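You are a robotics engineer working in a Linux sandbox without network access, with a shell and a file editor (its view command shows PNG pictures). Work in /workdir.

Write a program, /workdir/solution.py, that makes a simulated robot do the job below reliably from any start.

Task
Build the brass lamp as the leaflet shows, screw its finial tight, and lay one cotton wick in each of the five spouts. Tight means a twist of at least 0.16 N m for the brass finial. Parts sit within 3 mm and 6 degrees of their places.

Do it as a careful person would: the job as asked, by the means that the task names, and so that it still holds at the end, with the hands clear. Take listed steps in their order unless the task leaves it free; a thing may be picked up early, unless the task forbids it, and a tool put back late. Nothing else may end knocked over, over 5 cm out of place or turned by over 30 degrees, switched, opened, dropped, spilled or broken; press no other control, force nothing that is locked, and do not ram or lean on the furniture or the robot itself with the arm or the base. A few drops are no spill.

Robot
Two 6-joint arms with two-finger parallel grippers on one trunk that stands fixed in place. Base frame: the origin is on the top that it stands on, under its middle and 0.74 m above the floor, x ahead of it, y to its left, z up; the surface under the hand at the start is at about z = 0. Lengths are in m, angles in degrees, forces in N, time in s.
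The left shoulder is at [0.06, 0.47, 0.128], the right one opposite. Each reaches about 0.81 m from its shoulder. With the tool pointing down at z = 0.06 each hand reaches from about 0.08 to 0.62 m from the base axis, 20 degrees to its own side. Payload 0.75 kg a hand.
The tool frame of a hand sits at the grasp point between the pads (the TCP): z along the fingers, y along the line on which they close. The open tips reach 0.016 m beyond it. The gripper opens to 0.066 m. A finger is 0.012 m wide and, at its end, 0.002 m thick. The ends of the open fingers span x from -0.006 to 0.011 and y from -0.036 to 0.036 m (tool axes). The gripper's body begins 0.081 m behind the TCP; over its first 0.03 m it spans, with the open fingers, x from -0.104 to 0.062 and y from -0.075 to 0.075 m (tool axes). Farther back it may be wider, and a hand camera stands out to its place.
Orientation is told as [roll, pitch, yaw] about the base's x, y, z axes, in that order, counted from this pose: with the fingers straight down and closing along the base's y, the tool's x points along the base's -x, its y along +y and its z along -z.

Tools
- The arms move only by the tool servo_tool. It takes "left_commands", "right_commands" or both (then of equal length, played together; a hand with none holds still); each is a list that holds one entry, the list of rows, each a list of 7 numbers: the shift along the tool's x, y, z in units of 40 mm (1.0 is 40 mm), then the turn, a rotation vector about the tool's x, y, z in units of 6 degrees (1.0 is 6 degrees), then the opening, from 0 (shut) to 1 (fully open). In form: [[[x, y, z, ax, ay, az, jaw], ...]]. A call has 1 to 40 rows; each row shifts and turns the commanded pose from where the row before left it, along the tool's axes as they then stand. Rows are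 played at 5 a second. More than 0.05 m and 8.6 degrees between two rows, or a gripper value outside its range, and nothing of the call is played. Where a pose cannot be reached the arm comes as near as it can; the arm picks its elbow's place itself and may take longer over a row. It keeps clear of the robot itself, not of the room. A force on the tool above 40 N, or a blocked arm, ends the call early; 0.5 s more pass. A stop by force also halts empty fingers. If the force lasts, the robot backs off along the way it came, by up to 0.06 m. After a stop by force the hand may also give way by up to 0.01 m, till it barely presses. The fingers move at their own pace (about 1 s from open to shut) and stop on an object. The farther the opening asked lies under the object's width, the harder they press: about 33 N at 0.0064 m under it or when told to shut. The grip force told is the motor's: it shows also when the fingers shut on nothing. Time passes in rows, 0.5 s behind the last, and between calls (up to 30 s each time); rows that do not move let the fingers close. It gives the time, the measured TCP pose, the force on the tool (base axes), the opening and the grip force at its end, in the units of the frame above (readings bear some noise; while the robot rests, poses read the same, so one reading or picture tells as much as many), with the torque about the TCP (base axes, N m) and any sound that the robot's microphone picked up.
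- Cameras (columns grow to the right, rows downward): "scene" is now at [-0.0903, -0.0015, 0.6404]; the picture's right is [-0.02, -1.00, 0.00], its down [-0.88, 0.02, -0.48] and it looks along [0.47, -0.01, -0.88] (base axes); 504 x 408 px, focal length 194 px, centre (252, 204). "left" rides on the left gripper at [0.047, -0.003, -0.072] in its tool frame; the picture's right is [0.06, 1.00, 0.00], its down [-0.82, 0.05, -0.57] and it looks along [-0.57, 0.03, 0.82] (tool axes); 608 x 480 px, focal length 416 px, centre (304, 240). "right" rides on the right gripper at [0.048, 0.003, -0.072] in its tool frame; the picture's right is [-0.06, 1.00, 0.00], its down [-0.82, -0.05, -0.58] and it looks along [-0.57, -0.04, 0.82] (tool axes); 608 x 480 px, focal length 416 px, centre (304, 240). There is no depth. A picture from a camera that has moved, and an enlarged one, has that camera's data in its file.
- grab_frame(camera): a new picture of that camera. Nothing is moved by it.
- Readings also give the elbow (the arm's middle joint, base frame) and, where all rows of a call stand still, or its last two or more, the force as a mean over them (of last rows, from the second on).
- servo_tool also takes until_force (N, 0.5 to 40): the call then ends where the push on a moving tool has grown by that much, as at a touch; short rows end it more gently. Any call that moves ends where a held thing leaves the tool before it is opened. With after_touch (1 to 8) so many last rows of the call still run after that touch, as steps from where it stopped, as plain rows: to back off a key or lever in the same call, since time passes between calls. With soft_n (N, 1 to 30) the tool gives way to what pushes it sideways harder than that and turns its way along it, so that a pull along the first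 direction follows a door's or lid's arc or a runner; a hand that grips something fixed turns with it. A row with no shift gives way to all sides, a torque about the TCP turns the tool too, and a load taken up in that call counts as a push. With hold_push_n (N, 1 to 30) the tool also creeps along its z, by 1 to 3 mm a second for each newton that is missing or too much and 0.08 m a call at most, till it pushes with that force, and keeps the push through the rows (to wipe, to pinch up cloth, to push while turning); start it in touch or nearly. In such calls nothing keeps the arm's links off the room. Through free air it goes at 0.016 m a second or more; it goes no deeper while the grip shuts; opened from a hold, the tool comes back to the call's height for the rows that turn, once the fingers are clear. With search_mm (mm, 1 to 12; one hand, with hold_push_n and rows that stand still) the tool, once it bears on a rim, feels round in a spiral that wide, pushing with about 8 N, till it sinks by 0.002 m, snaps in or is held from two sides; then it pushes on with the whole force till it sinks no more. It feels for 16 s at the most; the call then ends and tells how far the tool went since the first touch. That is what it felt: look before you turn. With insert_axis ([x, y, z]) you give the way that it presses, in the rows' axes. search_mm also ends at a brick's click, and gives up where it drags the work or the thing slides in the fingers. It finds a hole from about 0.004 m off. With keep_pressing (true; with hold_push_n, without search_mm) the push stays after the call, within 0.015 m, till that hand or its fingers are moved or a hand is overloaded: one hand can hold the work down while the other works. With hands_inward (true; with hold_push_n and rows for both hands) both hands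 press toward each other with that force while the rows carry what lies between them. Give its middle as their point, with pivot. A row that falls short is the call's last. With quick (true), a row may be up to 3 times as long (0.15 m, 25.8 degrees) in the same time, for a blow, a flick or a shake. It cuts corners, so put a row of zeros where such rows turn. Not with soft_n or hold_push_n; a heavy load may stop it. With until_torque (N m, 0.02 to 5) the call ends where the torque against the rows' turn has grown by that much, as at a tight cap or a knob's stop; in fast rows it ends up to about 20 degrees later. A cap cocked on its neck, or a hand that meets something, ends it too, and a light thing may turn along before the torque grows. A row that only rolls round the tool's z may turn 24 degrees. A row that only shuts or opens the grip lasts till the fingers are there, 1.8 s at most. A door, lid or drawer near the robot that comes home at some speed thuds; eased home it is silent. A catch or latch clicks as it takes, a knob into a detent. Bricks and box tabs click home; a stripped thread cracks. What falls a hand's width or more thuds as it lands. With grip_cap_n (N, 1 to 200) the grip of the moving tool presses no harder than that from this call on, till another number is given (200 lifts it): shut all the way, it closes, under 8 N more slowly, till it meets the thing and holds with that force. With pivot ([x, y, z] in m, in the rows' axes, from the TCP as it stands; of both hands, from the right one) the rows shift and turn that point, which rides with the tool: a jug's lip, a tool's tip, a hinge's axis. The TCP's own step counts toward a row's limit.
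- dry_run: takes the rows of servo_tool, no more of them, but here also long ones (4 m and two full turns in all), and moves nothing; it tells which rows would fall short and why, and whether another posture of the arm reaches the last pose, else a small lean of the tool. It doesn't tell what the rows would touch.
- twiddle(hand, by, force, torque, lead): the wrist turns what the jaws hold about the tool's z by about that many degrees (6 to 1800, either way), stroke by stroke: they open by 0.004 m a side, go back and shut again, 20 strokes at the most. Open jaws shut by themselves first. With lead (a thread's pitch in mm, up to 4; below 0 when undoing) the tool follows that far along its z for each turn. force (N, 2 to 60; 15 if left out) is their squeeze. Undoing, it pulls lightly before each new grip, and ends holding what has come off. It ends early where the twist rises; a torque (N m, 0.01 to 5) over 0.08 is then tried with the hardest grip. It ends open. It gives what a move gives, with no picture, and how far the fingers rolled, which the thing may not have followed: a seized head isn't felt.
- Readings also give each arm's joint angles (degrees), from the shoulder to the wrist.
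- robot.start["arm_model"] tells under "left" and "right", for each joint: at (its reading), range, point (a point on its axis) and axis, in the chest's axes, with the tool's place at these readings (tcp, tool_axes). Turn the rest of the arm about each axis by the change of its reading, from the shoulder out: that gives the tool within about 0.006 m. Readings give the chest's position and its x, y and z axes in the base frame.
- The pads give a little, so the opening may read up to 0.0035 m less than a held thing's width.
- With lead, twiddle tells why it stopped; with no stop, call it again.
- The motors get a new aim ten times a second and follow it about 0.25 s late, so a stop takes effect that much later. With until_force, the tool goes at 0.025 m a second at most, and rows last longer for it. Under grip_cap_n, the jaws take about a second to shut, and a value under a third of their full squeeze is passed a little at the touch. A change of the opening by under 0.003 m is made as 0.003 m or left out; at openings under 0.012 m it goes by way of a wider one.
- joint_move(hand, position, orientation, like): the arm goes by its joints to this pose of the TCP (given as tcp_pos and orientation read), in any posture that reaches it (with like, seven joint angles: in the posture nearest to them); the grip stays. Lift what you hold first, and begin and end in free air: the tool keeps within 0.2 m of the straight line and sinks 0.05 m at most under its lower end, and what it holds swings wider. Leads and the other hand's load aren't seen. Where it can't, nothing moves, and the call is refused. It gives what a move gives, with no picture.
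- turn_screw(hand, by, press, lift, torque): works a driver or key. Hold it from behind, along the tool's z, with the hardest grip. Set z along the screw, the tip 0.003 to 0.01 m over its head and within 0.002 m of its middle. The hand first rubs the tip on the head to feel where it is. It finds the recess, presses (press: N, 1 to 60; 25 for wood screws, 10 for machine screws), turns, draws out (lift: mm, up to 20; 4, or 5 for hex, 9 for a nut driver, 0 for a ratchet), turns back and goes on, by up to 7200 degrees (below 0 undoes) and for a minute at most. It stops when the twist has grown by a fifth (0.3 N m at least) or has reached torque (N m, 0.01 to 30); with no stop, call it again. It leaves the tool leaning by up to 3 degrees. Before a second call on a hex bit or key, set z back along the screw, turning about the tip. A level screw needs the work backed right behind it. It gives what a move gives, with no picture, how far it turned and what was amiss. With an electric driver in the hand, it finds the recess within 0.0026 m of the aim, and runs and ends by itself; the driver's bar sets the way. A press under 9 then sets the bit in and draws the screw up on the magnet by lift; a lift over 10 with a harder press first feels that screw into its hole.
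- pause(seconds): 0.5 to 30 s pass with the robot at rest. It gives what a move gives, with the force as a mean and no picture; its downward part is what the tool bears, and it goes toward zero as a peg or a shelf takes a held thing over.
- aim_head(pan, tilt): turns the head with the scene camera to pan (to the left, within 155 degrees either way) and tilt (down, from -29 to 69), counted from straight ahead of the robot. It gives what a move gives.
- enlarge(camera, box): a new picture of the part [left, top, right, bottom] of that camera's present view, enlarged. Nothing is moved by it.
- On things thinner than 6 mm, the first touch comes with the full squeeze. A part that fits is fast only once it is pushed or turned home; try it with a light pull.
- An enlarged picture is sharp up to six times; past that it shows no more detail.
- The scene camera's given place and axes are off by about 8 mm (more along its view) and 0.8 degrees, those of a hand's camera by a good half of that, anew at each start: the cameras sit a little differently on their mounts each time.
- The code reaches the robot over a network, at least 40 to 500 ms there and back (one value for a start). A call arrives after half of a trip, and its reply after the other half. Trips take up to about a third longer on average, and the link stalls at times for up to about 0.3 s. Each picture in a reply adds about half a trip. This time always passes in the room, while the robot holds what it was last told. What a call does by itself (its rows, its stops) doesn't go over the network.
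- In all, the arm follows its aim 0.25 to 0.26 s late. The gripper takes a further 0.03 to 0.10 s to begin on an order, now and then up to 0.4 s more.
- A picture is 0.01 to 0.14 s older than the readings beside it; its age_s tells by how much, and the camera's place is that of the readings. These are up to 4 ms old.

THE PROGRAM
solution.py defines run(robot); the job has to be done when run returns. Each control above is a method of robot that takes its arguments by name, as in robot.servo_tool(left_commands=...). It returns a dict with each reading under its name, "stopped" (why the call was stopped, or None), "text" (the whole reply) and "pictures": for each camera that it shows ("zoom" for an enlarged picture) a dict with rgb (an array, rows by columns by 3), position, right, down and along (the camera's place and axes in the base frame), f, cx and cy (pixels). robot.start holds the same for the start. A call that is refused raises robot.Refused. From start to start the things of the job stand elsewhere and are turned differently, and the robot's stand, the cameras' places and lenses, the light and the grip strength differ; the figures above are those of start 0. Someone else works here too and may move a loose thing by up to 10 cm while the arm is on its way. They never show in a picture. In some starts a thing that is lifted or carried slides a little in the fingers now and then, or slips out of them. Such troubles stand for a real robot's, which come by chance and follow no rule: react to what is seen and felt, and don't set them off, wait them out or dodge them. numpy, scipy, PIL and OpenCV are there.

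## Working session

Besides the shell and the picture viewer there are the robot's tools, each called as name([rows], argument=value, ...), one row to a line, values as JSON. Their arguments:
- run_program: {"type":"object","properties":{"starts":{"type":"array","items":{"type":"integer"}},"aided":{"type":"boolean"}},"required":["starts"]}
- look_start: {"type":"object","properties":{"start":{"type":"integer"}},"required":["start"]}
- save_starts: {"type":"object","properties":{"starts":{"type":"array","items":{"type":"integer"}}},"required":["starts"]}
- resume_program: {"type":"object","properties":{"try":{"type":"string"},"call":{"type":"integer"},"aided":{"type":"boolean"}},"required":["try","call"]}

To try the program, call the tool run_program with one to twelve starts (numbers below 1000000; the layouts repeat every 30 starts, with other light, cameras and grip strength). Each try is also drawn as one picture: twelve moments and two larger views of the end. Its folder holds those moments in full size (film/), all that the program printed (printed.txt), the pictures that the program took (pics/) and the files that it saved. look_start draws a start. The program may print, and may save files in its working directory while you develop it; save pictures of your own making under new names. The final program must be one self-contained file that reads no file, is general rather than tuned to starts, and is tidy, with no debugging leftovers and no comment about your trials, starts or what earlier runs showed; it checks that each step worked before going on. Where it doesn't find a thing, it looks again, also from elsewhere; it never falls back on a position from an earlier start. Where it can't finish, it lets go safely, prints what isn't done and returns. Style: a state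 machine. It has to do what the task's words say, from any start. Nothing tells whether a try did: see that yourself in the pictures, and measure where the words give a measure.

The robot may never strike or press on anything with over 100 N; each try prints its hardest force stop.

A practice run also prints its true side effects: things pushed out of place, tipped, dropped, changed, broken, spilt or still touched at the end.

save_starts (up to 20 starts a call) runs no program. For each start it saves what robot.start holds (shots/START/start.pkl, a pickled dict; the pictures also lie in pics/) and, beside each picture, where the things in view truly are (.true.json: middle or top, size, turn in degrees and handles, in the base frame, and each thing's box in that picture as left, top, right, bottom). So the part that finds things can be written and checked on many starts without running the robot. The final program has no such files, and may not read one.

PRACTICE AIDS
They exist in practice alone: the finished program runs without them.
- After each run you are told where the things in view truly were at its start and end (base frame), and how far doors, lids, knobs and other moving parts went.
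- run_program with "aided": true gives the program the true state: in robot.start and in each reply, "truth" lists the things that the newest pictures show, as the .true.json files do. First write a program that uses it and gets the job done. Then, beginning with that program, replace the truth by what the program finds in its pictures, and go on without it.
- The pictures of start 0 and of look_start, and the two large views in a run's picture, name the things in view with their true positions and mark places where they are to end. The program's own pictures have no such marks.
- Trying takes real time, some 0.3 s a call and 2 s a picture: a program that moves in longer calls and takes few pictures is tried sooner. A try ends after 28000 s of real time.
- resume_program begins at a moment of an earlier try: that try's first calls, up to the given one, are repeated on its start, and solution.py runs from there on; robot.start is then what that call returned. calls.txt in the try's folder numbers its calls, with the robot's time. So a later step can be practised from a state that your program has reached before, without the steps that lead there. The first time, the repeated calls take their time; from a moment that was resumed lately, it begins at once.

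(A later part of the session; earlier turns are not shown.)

```bash
cd /workdir; sed -n 1,330p runs/015_start18/printed.txt | grep -v -E "^\[ *[0-9]+ +[0-9]+\] (cal |   (bell|large|vase|small|stem|flared|oil|top|finial|wick|foot))" | cut -c1-210 | head -260
```

```text
[  0     0] MODE full
[  0     0] STATE orient
[  1     0] board [ 0.28 -0.07  0.  ] 0.88
[  6     6] board [ 0.28 -0.07  0.  ] 0.88
[  6     6] STATE survey
[ 11     9] STATE calibrate_arms
[ 26    52] calibrated left [0.13 1.05 0.3  1.05 1.   0.99 0.15] [-0.3  -0.05 -0.12  1.34 -0.31  0.51] [-18.37   6.34   0.59] [ 0.08  0.18 -0.3 ] [-0.06  3.09  1.53]
[ 42    92] calibrated right [0.21 0.1  0.66 1.23 0.62 0.69 0.69] [-0.37  0.23  0.03  1.65  1.35 -1.74] [-14.63   6.9   -0.05] [ 0.3  -0.15 -0.38] [ 0.97 -1.78 -0.14]
[ 43    98] STATE choose
[ 43    98] plan bell piece thread left 1.13 tilt 55.00 goal [0. 0. 1.] [ -58.   35.   90.   50.   83. -129.] [-77.  37.  80.  64.  50. -97.]
[ 43    98] STATE pick
[ 45   103] close look 0.91 [-0.43  0.5  -0.71] [-0.19  0.01  0.9 ]
[ 47   107] at grasp [-0.89 -0.35 -0.67]
[ 48   108] closed 26.80 26.63 32.80
[ 50   110] in hand 0.59 0.61 76 [ 0.16 -0.15 -0.79] [ 0.37  1.64 -0.52] 26.80
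[ 50   110] STATE thread
[ 52   116] in hand 0.64 0.65 76 [ 0.17 -0.02 -0.09] [-0.01  0.65  0.04] 26.80
[ 54   117]   sight left sup 0.71 n 76 rod 0.00 0.000 miss -1.01 (model -1.01) lean -0.0 (-0.3) dz 0.1 [-0.34 -0.94]
[ 56   123]   sight right sup 0.77 n 120 rod 0.20 0.244 miss -0.38 (model -0.33) lean -1.1 (0.6) dz 2.6 [0.8 0.6]
[ 58   129]   sight right sup 0.87 n 78 rod 0.10 0.257 miss -2.44 (model -2.38) lean -1.8 (0.2) dz 2.3 [ 0.73 -0.68]
[ 58   129] aligned [ 0.07 -0.01  0.  ] (array([0.05, 1.  , 0.  ]), 0.00027488250059592225) lean [-1.77  0.58]
[ 60   133]   down to -6.5 [ 0.16  0.51 -0.62] [0. 0.] [3.1, -13.8, -0.6]
[ 61   135]   down to -18.0 [-0.94  0.36 -1.67] [0. 0.] [3.2, -12.0, -0.9]
[ 62   136]   down to -29.5 [-0.88  0.26 -4.21] [0. 0.] [2.8, -10.7, -0.7]
[ 63   138]   down to -41.0 [-0.44  0.99 -3.42] [0. 0.] [1.0, -2.8, -0.5]
[ 64   139]   down to -52.5 [-0.86  0.43 -3.68] [0. 0.] [-1.5, 5.6, -0.7]
[ 65   142]   down to -102.5 [-0.97  0.57 -2.69] [0. 0.] [-1.0, 1.1, 0.1]
[ 66   144]   down to -152.5 [-0.85  0.6  -2.87] [0. 0.] [-0.2, -1.4, 0.6]
[ 67   146]   down to -184.0 [-0.29 -0.21 -0.34] [0. 0.] [-2.0, 1.2, -0.1]
[ 70   149] seated 0.59 [ 0.59 -1.13 -0.56]
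[ 70   149] STATE choose
[ 70   149] plan large collar thread left 1.16 tilt 55.00 goal [0. 0. 1.] [-51.  46.  74. -41.  99. 136.] [-48.  42.  67. -61.  65.  96.]
[ 70   149] STATE pick
[ 72   159] close look 1.08 [0.57 0.35 0.57] [0.02 0.07 0.27]
[ 75   164] at grasp [ 0.2  -0.27  0.03]
[ 76   166] closed 53.40 54.00 32.70
[ 78   168] in hand 0.75 0.39 80 [-0.07 -0.04  0.16] [-0.04 -0.22  0.06] 53.40
[ 78   168] STATE thread
[ 80   172] in hand 0.56 0.46 80 [-0.    0.03  0.09] [-0.01 -0.04  0.02] 53.40
[ 82   174]   sight left sup 0.51 n 81 rod -0.20 0.266 miss 1.58 (model 0.89) lean -1.2 (-0.7) dz -0.3 [-0.87  0.5 ]
[ 84   180]   sight right sup 0.89 n 75 rod 0.10 0.270 miss -0.76 (model 0.34) lean -0.6 (-0.2) dz 1.7 [0.8 0.6]
[ 84   180] aligned [1.26 0.67 0.  ] (array([-0.06,  1.  ,  0.  ]), 0.00031976327015124814) lean [ 0.07 -0.99]
[ 86   184]   down to -6.5 [-0.56  0.09 -5.36] [0. 0.] [2.4, -2.5, 1.5]
[ 87   185]   down to -18.0 [-0.03  0.26  2.04] [0. 0.] [11.9, -10.1, 1.0]
[ 88   187]   down to -29.5 [0.23 0.31 1.72] [0. 0.] [8.8, -11.6, 0.9]
[ 89   190]   down to -79.5 [-0.05 -0.53  1.72] [0. 0.] [0.9, 3.1, 3.2]
[ 90   192]   down to -129.5 [-0.2  -0.62 -1.29] [0. 0.] [1.4, 0.6, 1.0]
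[ 91   194]   down to -152.0 [ 0.09 -0.61 -0.2 ] [0. 0.] [0.3, 0.5, 1.8]
[ 94   197] seated 0.49 [-0.32 -0.76  0.45]
[ 94   197] STATE choose
[ 94   197] plan vase piece thread left 0.70 tilt 40.00 goal [0. 0. 1.] [ -62.   45.   61.   38.   86. -111.] [-69.  29.  75.  27.  44. -45.]
[ 94   197] STATE pick
[ 96   206] close look 0.90 [-0.69  0.13 -0.04] [ 0.1  -0.23  0.67]
[100   213] at grasp [-1.39 -1.48  0.32]
[101   214] closed 23.20 23.14 32.90
[103   216] in hand 0.64 0.64 125 [ 0.8   0.27 -1.98] [-0.53  0.79  0.43] 23.20
[103   216] STATE thread
[105   222] in hand 0.63 0.63 126 [-0.32 -0.14  0.46] [ 0.14 -0.11 -0.11] 23.20
[107   224]   sight left sup 0.66 n 125 rod 0.00 0.000 miss 2.55 (model 2.48) lean -0.4 (-0.4) dz -0.0 [-0.63 -0.78]
[109   226]   sight right sup 0.81 n 120 rod -0.20 0.272 miss -0.74 (model -2.52) lean 0.1 (0.5) dz 0.9 [0.81 0.59]
[111   233]   sight right sup 0.80 n 75 rod 0.70 0.249 miss 0.72 (model 0.00) lean -0.6 (0.5) dz 0.3 [ 0.74 -0.67]
[111   233] aligned [-0.59  0.22  0.  ] (array([0.05, 1.  , 0.  ]), 0.00027769727343258) lean [-0.28  0.5 ]
[113   236]   down to -6.5 [ 0.53  0.7  -1.26] [0. 0.] [5.7, -13.9, 3.8]
[114   238]   down to -18.0 [-0.21 -0.25 -0.32] [0. 0.] [5.8, -13.6, 3.0]
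[115   240]   down to -29.5 [ 0.18  0.02 -1.32] [0. 0.] [4.2, -13.8, 2.3]
[116   242]   down to -41.0 [-0.01  0.42 -0.73] [0. 0.] [4.1, -8.4, -0.5]
[117   243]   down to -52.5 [-0.51  0.99 -0.92] [0. 0.] [5.1, -13.3, 0.8]
[118   245]   down to -64.0 [ 0.09  0.98 -0.81] [0. 0.] [3.6, -7.1, 0.2]
[119   248]   down to -114.0 [-0.22  0.43  1.44] [0. 0.] [-0.3, 0.1, 0.9]
[120   250]   down to -141.0 [-0.29  0.26  2.69] [0. 0.] [-2.2, 1.7, 2.5]
[123   254] seated 0.56 [-0.   -0.66  0.19]
[123   254] STATE choose
[123   254] plan small collar thread left 0.77 tilt 35.00 goal [0. 0. 1.] [-41.  20. 110. -38.  67. 127.] [-57.  31.  67. -24.  54.  40.]
[123   254] STATE pick
[125   260] close look 1.07 [0.52 0.53 1.11] [-0.34  0.52 -0.47]
[127   264] at grasp [ 0.35 -0.83  0.35]
[128   266] closed 38.20 40.00 32.90
[130   268] in hand 0.97 0.96 94 [-0.02  0.8   0.44] [ 0.47  1.15 -0.32] 37.60
[130   268] STATE thread
[131   271]    TEXT servo_tool ['stopped in row 5 (left hand): the held thing left the tool; the commanded pose is now the measured one']
Setback: the left arm was stopped: stopped in row 5 (left hand): the held thing left the tool; the commanded pose is now the measured one
[131   271] STATE recover
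[135   277] STATE survey
[140   284] foot again 0.74 62 [ 0.62 -1.16 -0.1 ]
[140   284] STATE calibrate_arms
[140   284] STATE choose
[140   284] plan small collar thread left 0.68 tilt 35.00 goal [0. 0. 1.] [ -73.   29.   95.   32.   75. -128.] [-69.  30.  68.  20.  53. -38.]
[140   284] STATE pick
[142   293] close look 1.06 [-2.25 -0.85  0.96] [ 0.16 -0.2   0.26]
[144   297] at grasp [ 0.04 -0.54  0.66]
[145   298] closed 37.40 40.00 33.70
[147   300] in hand 0.93 0.93 92 [-0.97 -0.31  0.83] [ 0.15  0.14 -0.1 ] 37.40
[147   300] STATE thread
[149   305] in hand 0.85 0.86 93 [0.03 0.01 0.04] [-0.08  0.01  0.06] 37.40
[151   307]   sight left sup 0.86 n 93 rod -0.30 0.260 miss -0.05 (model -0.35) lean 0.1 (0.2) dz 0.0 [-0.65 -0.76]
[153   311]   sight right sup 0.66 n 64 rod -0.70 0.257 miss -1.08 (model -2.35) lean 0.3 (0.2) dz -0.8 [ 0.73 -0.68]
[153   311] aligned [-1.35  1.26  0.  ] (array([1.  , 0.06, 0.  ]), 0.0002541722030077598) lean [ 0.1  -0.32]
[155   315]   down to -6.5 [0.54 0.39 6.19] [0. 0.] [-0.6, 3.0, -6.4]
[156   315]   sight right sup 0.45 n 67 rod 0.10 0.261 miss 0.76 (model 0.13) lean 1.3 (-0.3) dz 0.0 [ 0.74 -0.68]
[158   319]   down to -6.8 [0.93 0.87 5.75] [0. 0.] [4.6, -11.3, 3.7]
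[159   319]   sight right sup 0.51 n 65 rod -0.40 0.261 miss 0.72 (model 0.09) lean 0.7 (-0.3) dz 0.6 [ 0.73 -0.68]
[161   323]   down to -7.6 [1.47 1.16 8.04] [0.81 0.88] [2.8, -5.8, -0.7]
[162   323]   sight right sup 0.60 n 66 rod 0.10 0.260 miss -0.89 (model 0.30) lean -2.0 (-0.9) dz -1.2 [ 0.74 -0.68]
[164   326]   down to -6.0 [-0.35  0.1   1.54] [-0.81 -0.88] [4.5, -13.3, 3.7]
[165   328]   down to -17.5 [-0.16 -0.49  6.29] [-0.81 -0.88] [4.3, -10.7, 2.8]
[167   332]   down to -17.7 [ 0.44 -0.39  1.87] [-0.33 -0.25] [5.4, -12.8, 2.5]
[168   334]   down to -29.2 [0.34 0.09 0.98] [-0.33 -0.25] [4.8, -13.1, 2.6]
[169   336]   down to -79.2 [ 0.35  0.43 -1.18] [-0.33 -0.25] [0.9, -1.3, 2.5]
[170   338]   down to -96.0 [ 0.9   0.34 -0.03] [-0.33 -0.25] [0.0, -1.0, 4.5]
[173   342] seated 0.55 [0.66 0.07 0.83]
[173   342] STATE choose
[173   342] plan stem bead thread left 1.18 tilt 35.00 goal [0. 0. 1.] [ -86.   12.  123.   37.   63. -131.] [-69.  30.  65.  19.  55. -37.]
[173   342] STATE pick
[175   346] close look 0.93 [-1.15 -0.41  0.49] [-0.11  0.07  0.35]
[177   350] at grasp [-0.13 -0.77  0.86]
[178   352] closed 28.80 29.68 32.80
[180   354] in hand 0.80 0.80 94 [-0.77 -0.47  0.28] [ 0.11 -0.   -0.08] 28.80
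[180   354] STATE thread
[182   359] in hand 0.80 0.80 94 [0.06 0.04 0.  ] [-0.08  0.04  0.05] 28.80
[184   361]   sight left sup 0.81 n 94 rod -0.10 0.246 miss -0.21 (model -0.33) lean -0.4 (-0.3) dz -0.0 [-0.65 -0.76]
[185   361]   sight right sup 0.88 n 45 rod 0.40 0.256 miss -1.69 (model -0.45) lean 0.1 (-0.0) dz -1.4 [ 0.74 -0.68]
[185   361] aligned [-0.39  0.59  0.  ] (array([1.  , 0.06, 0.  ]), 0.0002533989015430789) lean [0.27 0.21]
[187   366]   down to -6.5 [ 0.2  -0.3   1.79] [0. 0.] [3.7, -13.5, 3.5]
[188   368]   down to -18.0 [ 0.06 -0.41  6.47] [0. 0.] [5.6, -12.1, 4.8]
[190   371]   down to -18.0 [ 0.18 -0.37  6.71] [0.8 0. ] [4.3, -13.5, 4.8]
[192   374]   down to -17.8 [-0.41  1.03  1.43] [-0.59  0.54] [5.7, -13.5, 3.7]
[193   376]   down to -29.3 [-0.34  0.94  4.06] [-0.59  0.54] [5.1, -12.3, 1.5]
[195   380]   down to -31.8 [ 0.52 -0.4   1.27] [ 0.07 -0.8 ] [3.7, -11.1, 2.9]
[196   382]   down to -43.3 [ 0.35 -0.42 -1.81] [ 0.07 -0.8 ] [3.7, -8.5, 2.0]
[197   384]   down to -85.0 [ 1.48 -1.12 -1.27] [ 0.07 -0.8 ] [-0.4, 0.4, 12.2]
[200   388] seated 0.41 [-0.34 -0.88  0.51]
[200   388] STATE choose
[200   388] plan flared piece set_down right 3.70 tilt 55.00 goal [ -95.82  121.72 -151.  ] [ 87.  17. 108. -15.  44.  98.] [ 86.  29. 106. -92.  34. -58.]
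[200   388] STATE pick
[203   403] close look 1.06 [0.33 0.91 0.91] [-0.01  0.14 -0.18]
[207   410] at grasp [-0.79 -0.16 -1.63]
[208   412] closed 42.20 44.00 32.60
[210   413] in hand 0.89 0.89 108 [ 0.07  0.18 -0.16] [-0.34  0.07 -0.5 ] 42.20
[210   413] STATE set_down
[212   422] in hand 0.91 0.90 108 [0.02 0.   0.01] [0.02 0.13 0.02] 42.20
[216   430] STATE choose
[216   430] plan flared piece thread left 0.70 tilt 35.00 goal [0. 0. 1.] [ -80.   38.   77.   29.   86. -129.] [-66.  28.  63.  11.  56. -21.]
[216   430] STATE pick
[219   447] close look 1.02 [0.05 0.07 0.45] [-0.06  0.03  0.  ]
[223   453] at grasp [-0.6  -0.74 -1.14]
[224   455] closed 42.40 44.00 32.70
[226   457] in hand 0.85 0.85 127 [-0.45  0.05  0.23] [-0.03  0.06  0.02] 42.40
[226   457] STATE thread
[228   462] in hand 0.81 0.81 127 [ 0.06 -0.01  0.  ] [ 0.03  0.05 -0.02] 42.40
[230   464]   sight left sup 0.79 n 127 rod 0.20 0.212 miss -1.53 (model -1.32) lean 0.1 (0.2) dz 0.0 [-0.77 -0.64]
[232   468]   sight right sup 0.77 n 75 rod 0.20 0.270 miss 1.20 (model 1.32) lean -0.0 (0.3) dz -0.5 [ 0.62 -0.79]
[232   468] aligned [-0.46  0.37  0.  ] (array([ 0.99, -0.11, -0.  ]), 0.000252913771749185) lean [-0.14 -0.08]
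[234   472]   down to -6.5 [-0.41 -0.2  -0.3 ] [0. 0.] [6.0, -12.4, 2.0]
[235   473]   down to -18.0 [-0.58  0.36  6.58] [0. 0.] [5.8, -11.7, 5.0]
[237   476]   down to -17.9 [1.02 0.6  6.47] [0.8 0. ] [6.2, -11.4, 4.6]
[239   479]   down to -18.0 [-0.62  0.47  5.28] [-0.59  0.54] [4.7, -9.8, 3.2]
[241   482]   down to -19.2 [ 0.32  0.59 -0.64] [ 0.07 -0.8 ] [5.7, -12.9, 2.3]
[242   483]   down to -30.7 [-0.33  0.44  0.18] [ 0.07 -0.8 ] [6.8, -11.5, 2.4]
[243   485]   down to -42.2 [-0.27  0.28  3.2 ] [ 0.07 -0.8 ] [4.1, -9.1, 1.3]
[245   488]   down to -45.5 [ 0.42  1.1  -1.33] [0.49 0.63] [3.2, -7.6, -1.6]
[246   490]   down to -65.0 [ 0.26  0.79 -0.37] [0.49 0.63] [-1.6, 6.6, -1.4]
[249   494] seated 0.58 [0.35 0.15 0.56]
[249   494] STATE choose
[249   494] plan oil dish thread right 0.51 tilt 23.00 goal [0. 0. 1.] [ 20.  -3. 136.  29.  36.  17.] [47.  1. 94. 13. 66. 51.]
[249   494] STATE pick
[251   500] close look 0.85 [-2.11  0.63  0.33] [-0.44  0.09  0.26]
[255   507] at grasp [ 0.48 -1.21 -1.  ]
[256   508] closed 3.40 4.00 33.00
[258   510] in hand 0.77 0.80 47 [-0.62  1.09 -1.15] [-1.71 -0.56  1.35] 3.40
[258   510] STATE thread
[261   520] in hand 0.73 0.74 49 [ 0.04 -0.06  0.14] [ 0.09 -0.05 -0.09] 3.40
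[264   525]   sight left sup 0.57 n 132 rod -0.10 0.228 miss 1.24 (model 1.22) lean -0.7 (-0.8) dz -1.9 [-0.85 -0.53]
[266   530]   sight left sup 0.53 n 140 rod -0.60 0.236 miss 0.35 (model 0.36) lean -0.2 (-0.1) dz -2.9 [-0.88  0.48]
[266   530] aligned [ 0.44 -0.27  0.  ] (array([-0.03,  1.  ,  0.  ]), 0.0003475231244599765) lean [0.54 0.49]
[268   534]   down to -6.5 [-0.04 -0.78  1.15] [0. 0.] [-2.2, 0.1, -2.5]
[269   536]   down to -18.0 [-0.32 -0.59 -3.41] [0. 0.] [1.6, 0.8, -0.1]
[270   537]   down to -29.5 [-0.22  0.49 -1.19] [0. 0.] [1.4, 0.0, 0.6]
[271   539]   down to -40.0 [-1.09 -0.05 -0.18] [0. 0.] [6.5, 6.7, -1.0]
[274   542] seated 0.74 [-0.95 -0.22  0.49]
[274   542] STATE choose
[274   542] plan top sleeve thread right 0.81 tilt 5.00 goal [0. 0. 1.] [ 69.  21. 101.   4.  56. -73.] [ 55.  23.  59.   3.  94. -63.]
[274   542] STATE pick
[276   555] close look 1.04 [-0.7   0.32  0.41] [0.47 0.17 2.65]
[279   561] at grasp [-0.49 -0.99  0.02]
[280   562] closed 21.80 23.00 32.60
[282   563] in hand 0.81 0.81 80 [ 0.22  1.71 -1.32] [-0.05 -0.35  0.  ] 21.80
[282   563] STATE thread
[284   571] in hand 0.66 0.66 80 [ 0.01  0.01 -0.07] [ 0.   -0.07 -0.  ] 21.80
[286   573]   sight right sup 0.70 n 80 rod 0.00 0.000 miss -1.89 (model -1.88) lean 0.3 (0.3) dz -0.0 [0.88 0.48]
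[287   573]   sight left sup 0.59 n 52 rod -0.10 0.264 miss 1.01 (model 1.39) lean 0.4 (0.1) dz -0.7 [-0.87  0.48]
[289   602]   sight left sup 0.62 n 72 rod 0.60 0.245 miss -0.17 (model 1.13) lean -1.6 (-0.4) dz -5.9 [-0.31 -0.95]
[289   602] aligned [-0.53 -1.24  0.  ] (array([0.93, 0.37, 0.  ]), 0.0002766889026194697) lean [0.44 1.51]
[291   606]   down to -6.5 [1.51 1.02 0.65] [0. 0.] [0.9, 0.2, 1.9]
[292   608]   down to -18.0 [0.4  1.33 4.4 ] [0. 0.] [8.5, 11.2, 4.7]
[294   611]   down to -20.1 [1.46 0.74 3.42] [0.8 0. ] [7.7, 12.3, 5.1]
[296   614]   down to -23.2 [0.7  2.02 4.21] [-0.59  0.54] [7.2, 9.0, 4.8]
[298   617]   down to -25.5 [1.08 1.06 4.97] [ 0.07 -0.8 ] [6.8, 11.1, 3.4]
[300   620]   down to -27.0 [0.59 1.87 4.05] [0.49 0.63] [6.6, 9.7, 2.9]
[302   624]   down to -28.0 [0.61 1.13 5.88] [-0.79 -0.14] [5.3, 7.3, -0.8]
[304   627]   down to -28.0 [1.23 0.75 3.36] [ 0.68 -0.43] [6.4, 11.6, 4.5]
[307   630] seated 0.45 [0.78 0.26 0.15]
[307   630] STATE choose
[307   630] plan finial set_down right 2.76 tilt 60.00 goal [  23.74 -178.46 -206.  ] [ 56.  12. 122.  32.  59.  53.] [ 67.  24. 117. -61.  75. 143.]
[307   630] STATE pick
[309   642] close look 0.71 [ 0.16 -0.21 -6.66] [  2.37 -12.2    2.15]
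[312   648] at grasp [ 0.11 -0.14  0.18]
[313   649] closed 22.60 23.60 33.00
[315   650] in hand 0.74 0.76 111 [ 1.12  0.43 -1.24] [-0.64  1.33  1.09] 22.60
[315   650] STATE set_down
[317   662] in hand 0.78 0.78 109 [-0.09 -0.    0.18] [-0.02 -0.23  0.04] 22.60
[321   669] STATE choose
[321   669] plan finial start_finial right 0.78 tilt 5.00 goal [ 0.  0. 11.] [ 37.   9. 118.  -0.  47. -12.] [57. 22. 55. -2. 97.  3.]
[321   669] STATE pick
[323   676] close look 0.84 [-1.51 -1.34  0.58] [-0.22 -0.   -0.07]
[325   680] at grasp [-0.18 -0.08 -0.11]
[326   681] closed 23.20 23.60 32.40
[328   683] in hand 0.68 0.67 97 [-1.3  -0.48  0.77] [-0.28  0.85  0.02] 23.20
[328   683] STATE start_finial
[330   691] in hand 0.68 0.68 94 [ 0.39  0.28 -0.81] [-0.28 -1.08  0.04] 23.20
[332   693]   sight right sup 0.43 n 75 rod 0.00 0.000 miss 1.30 (model 0.77) lean -0.8 (-0.3) dz -0.3 [ 0.82 -0.58]
[334   703]   sight left sup 0.54 n 72 rod -0.10 0.280 miss -1.24 (model -0.55) lean 1.1 (0.3) dz 0.2 [-0.95  0.31]
[336   711]   sight left sup 0.77 n 41 rod 0.00 0.241 miss 3.47 (model 0.85) lean 1.1 (0.1) dz 2.0 [-0.31 -0.95]
[336   711] aligned [-0.38  1.45  0.  ] (array([-0.45,  0.89,  0.  ]), 0.0002494126217953582) lean [-1.38 -0.64]
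[338   715]    pressed [ 0.27 -0.31  0.88] [7.8, 10.6, 5.2] [-0.17, 0.08, 0.02] w 23.2 [([0.328, -0.072, 0.26], 102.0, 1, 0.291)] [([0.328, -0.073, 0.12], 90.0, 0, 0.229)]
[340   718]    turned back [ 2.28  0.15 -2.84] [-6.8, -11.6, -7.3] [0.22, -0.05, -0.46] w 22.8 [([0.331, -0.071, 0.255], 158.0, 0, 0.286)] [([0.331, -0.071, 0.12], 116.0, 0, 0.229)]
[342   722]    turned on [ 4.41 -0.2  -3.94] [-3.6, -6.7, -4.9] [0.02, -0.2, 0.02] w 22.4 [([0.33, -0.071, 0.254], -126.0, 0, 0.285)] [([0.33, -0.071, 0.12], 116.0, 0, 0.229)]
[344   723]    pulled [ 4.37 -0.19 -3.79] [-7.8, -14.4, -12.6] [0.11, -0.26, 0.01] w 22.4 [([0.331, -0.071, 0.254], -126.0, 0, 0.285)] [([0.33, -0.071, 0.12], 116.0, 0, 0.229)]
[348   726]    let go [ 2.74 -0.27  5.11] [4.3, 7.2, 2.1] [-0.2, 0.02, -0.01] w 39.6 [([0.331, -0.071, 0.254], -126.0, 0, 0.285)] [([0.33, -0.071, 0.12], 116.0, 0, 0.229)]
[348   726] STATE screw
[349   726]   finial seen 0.17 96 [ 1.98 -3.32  2.26] z 228.0 [-0.38  1.45  0.  ]
[351   732]    closed [ 0.6  -0.01  5.62] [-4.4, -8.8, -0.1] [0.14, -0.04, 0.02] w 22.4 [([0.33, -0.071, 0.254], -125.0, 0, 0.285)] [([0.33, -0.071, 0.12], 116.0, 0, 0.229)]
[352   735]    turned 290 [ 3.66 -2.54  4.91] [-7.3, -14.5, -2.5] [0.15, -0.19, 0.01] w 22.4 [([0.33, -0.071, 0.253], -54.0, 0, 0.284)] [([0.33, -0.071, 0.12], 116.0, 0, 0.229)]
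[353   737] STATE screw
[354   737]   finial seen 0.20 96 [ 2.32 -2.99  0.73] z 227.2 [-0.38  1.45  0.  ]
[356   742]    closed [0.06 0.06 4.84] [-7.0, -11.6, 0.3] [0.19, -0.07, -0.02] w 22.4 [([0.33, -0.071, 0.253], -54.0, 0, 0.284)] [([0.33, -0.071, 0.12], 116.0, 0, 0.229)]
[357   746]    turned 580 [ 3.59 -2.5   3.99] [-6.1, -12.0, -0.6] [0.07, -0.07, 0.04] w 22.4 [([0.33, -0.071, 0.252], 18.0, 0, 0.283)] [([0.33, -0.071, 0.12], 115.0, 0, 0.229)]
[358   747] STATE screw
[359   747]   finial seen 0.23 96 [ 2.35 -3.08  0.82] z 226.4 [-0.38  1.45  0.  ]
[361   753]    closed [-0.24 -0.37  3.73] [-4.5, -7.2, -1.0] [0.14, -0.03, -0.05] w 22.4 [([0.33, -0.071, 0.252], 18.0, 0, 0.283)] [([0.33, -0.071, 0.12], 115.0, 0, 0.229)]
[362   756]    turned 870 [ 3.69 -3.36  2.89] [-7.4, -15.4, -1.2] [-0.01, -0.16, 0.05] w 22.4 [([0.33, -0.072, 0.252], 89.0, 0, 0.283)] [([0.33, -0.072, 0.12], 115.0, 0, 0.229)]
[363   758] STATE screw
[364   758]   finial seen 0.08 98 [ 1.39 -1.35  0.98] z 225.6 [-0.38  1.45  0.  ]
[366   764]    closed [-0.4  -0.51  3.15] [-6.8, -11.9, -1.2] [0.2, -0.06, -0.01] w 22.4 [([0.33, -0.072, 0.252], 89.0, 0, 0.283)] [([0.33, -0.072, 0.12], 115.0, 0, 0.229)]
[367   767]    turned 1160 [ 3.64 -2.99  2.61] [-8.7, -17.1, -2.0] [0.04, -0.25, 0.01] w 22.4 [([0.33, -0.072, 0.251], 162.0, 0, 0.282)] [([0.33, -0.072, 0.12], 115.0, 0, 0.229)]
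[368   768] STATE screw
[369   768]   finial seen 0.08 98 [ 0.15 -2.14  0.48] z 224.8 [-0.38  1.45  0.  ]
[371   774]    closed [ 0.39 -0.45  0.94] [-6.3, -10.7, -0.6] [0.17, -0.11, 0.03] w 22.4 [([0.33, -0.072, 0.251], 164.0, 0, 0.282)] [([0.33, -0.072, 0.12], 115.0, 0, 0.229)]
[372   778]    turned 1450 [ 3.66 -2.78 -0.12] [-6.2, -11.5, -1.7] [0.17, -0.28, 0.0] w 22.4 [([0.33, -0.072, 0.25], -126.0, 0, 0.281)] [([0.33, -0.072, 0.12], 115.0, 0, 0.229)]
[373   779] STATE screw
[374   779]   finial seen 0.09 98 [ 1.57 -0.65  0.7 ] z 224.0 [-0.38  1.45  0.  ]
[376   784]    closed [ 0.83 -0.43  1.44] [-4.5, -8.9, 0.1] [0.17, -0.08, -0.03] w 22.4 [([0.33, -0.072, 0.25], -125.0, 0, 0.281)] [([0.33, -0.072, 0.12], 115.0, 0, 0.229)]
[377   788]    turned 1741 [ 3.29 -2.23  0.59] [-6.0, -14.9, -0.6] [0.13, -0.25, 0.07] w 22.4 [([0.33, -0.072, 0.249], -54.0, 0, 0.28)] [([0.33, -0.072, 0.12], 115.0, 0, 0.229)]
[378   790] STATE screw
[379   790]   finial seen 0.22 98 [ 2.81 -1.93  0.29] z 223.2 [-0.38  1.45  0.  ]
[381   795]    closed [ 0.74 -0.3  -1.47] [-8.0, -14.2, -1.0] [0.27, -0.07, -0.07] w 22.4 [([0.33, -0.072, 0.249], -53.0, 0, 0.28)] [([0.33, -0.072, 0.12], 115.0, 0, 0.229)]
[382   799]    TEXT servo_tool ['stopped in row 11 (right hand): the torque grew by the amount asked; the commanded pose is now the measured one']
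[382   799]    stopped [ 4.06 -2.92 -1.91] [3.9, 5.7, 8.1] [-0.17, 0.1, -0.39] w 22.6 [([0.328, -0.076, 0.249], 121.0, 0, 0.28)] [([0.328, -0.076, 0.12], 111.0, 0, 0.229)]
[382   799] stopped in row 11 (right hand): the torque grew by the amount asked; the commanded pose is now the measured one | time: 798.8
left_tcp_pos: [0.2047, -0.0378, 0.3013]
left_orientation: [-0.8, -37.5, -18.9]
```

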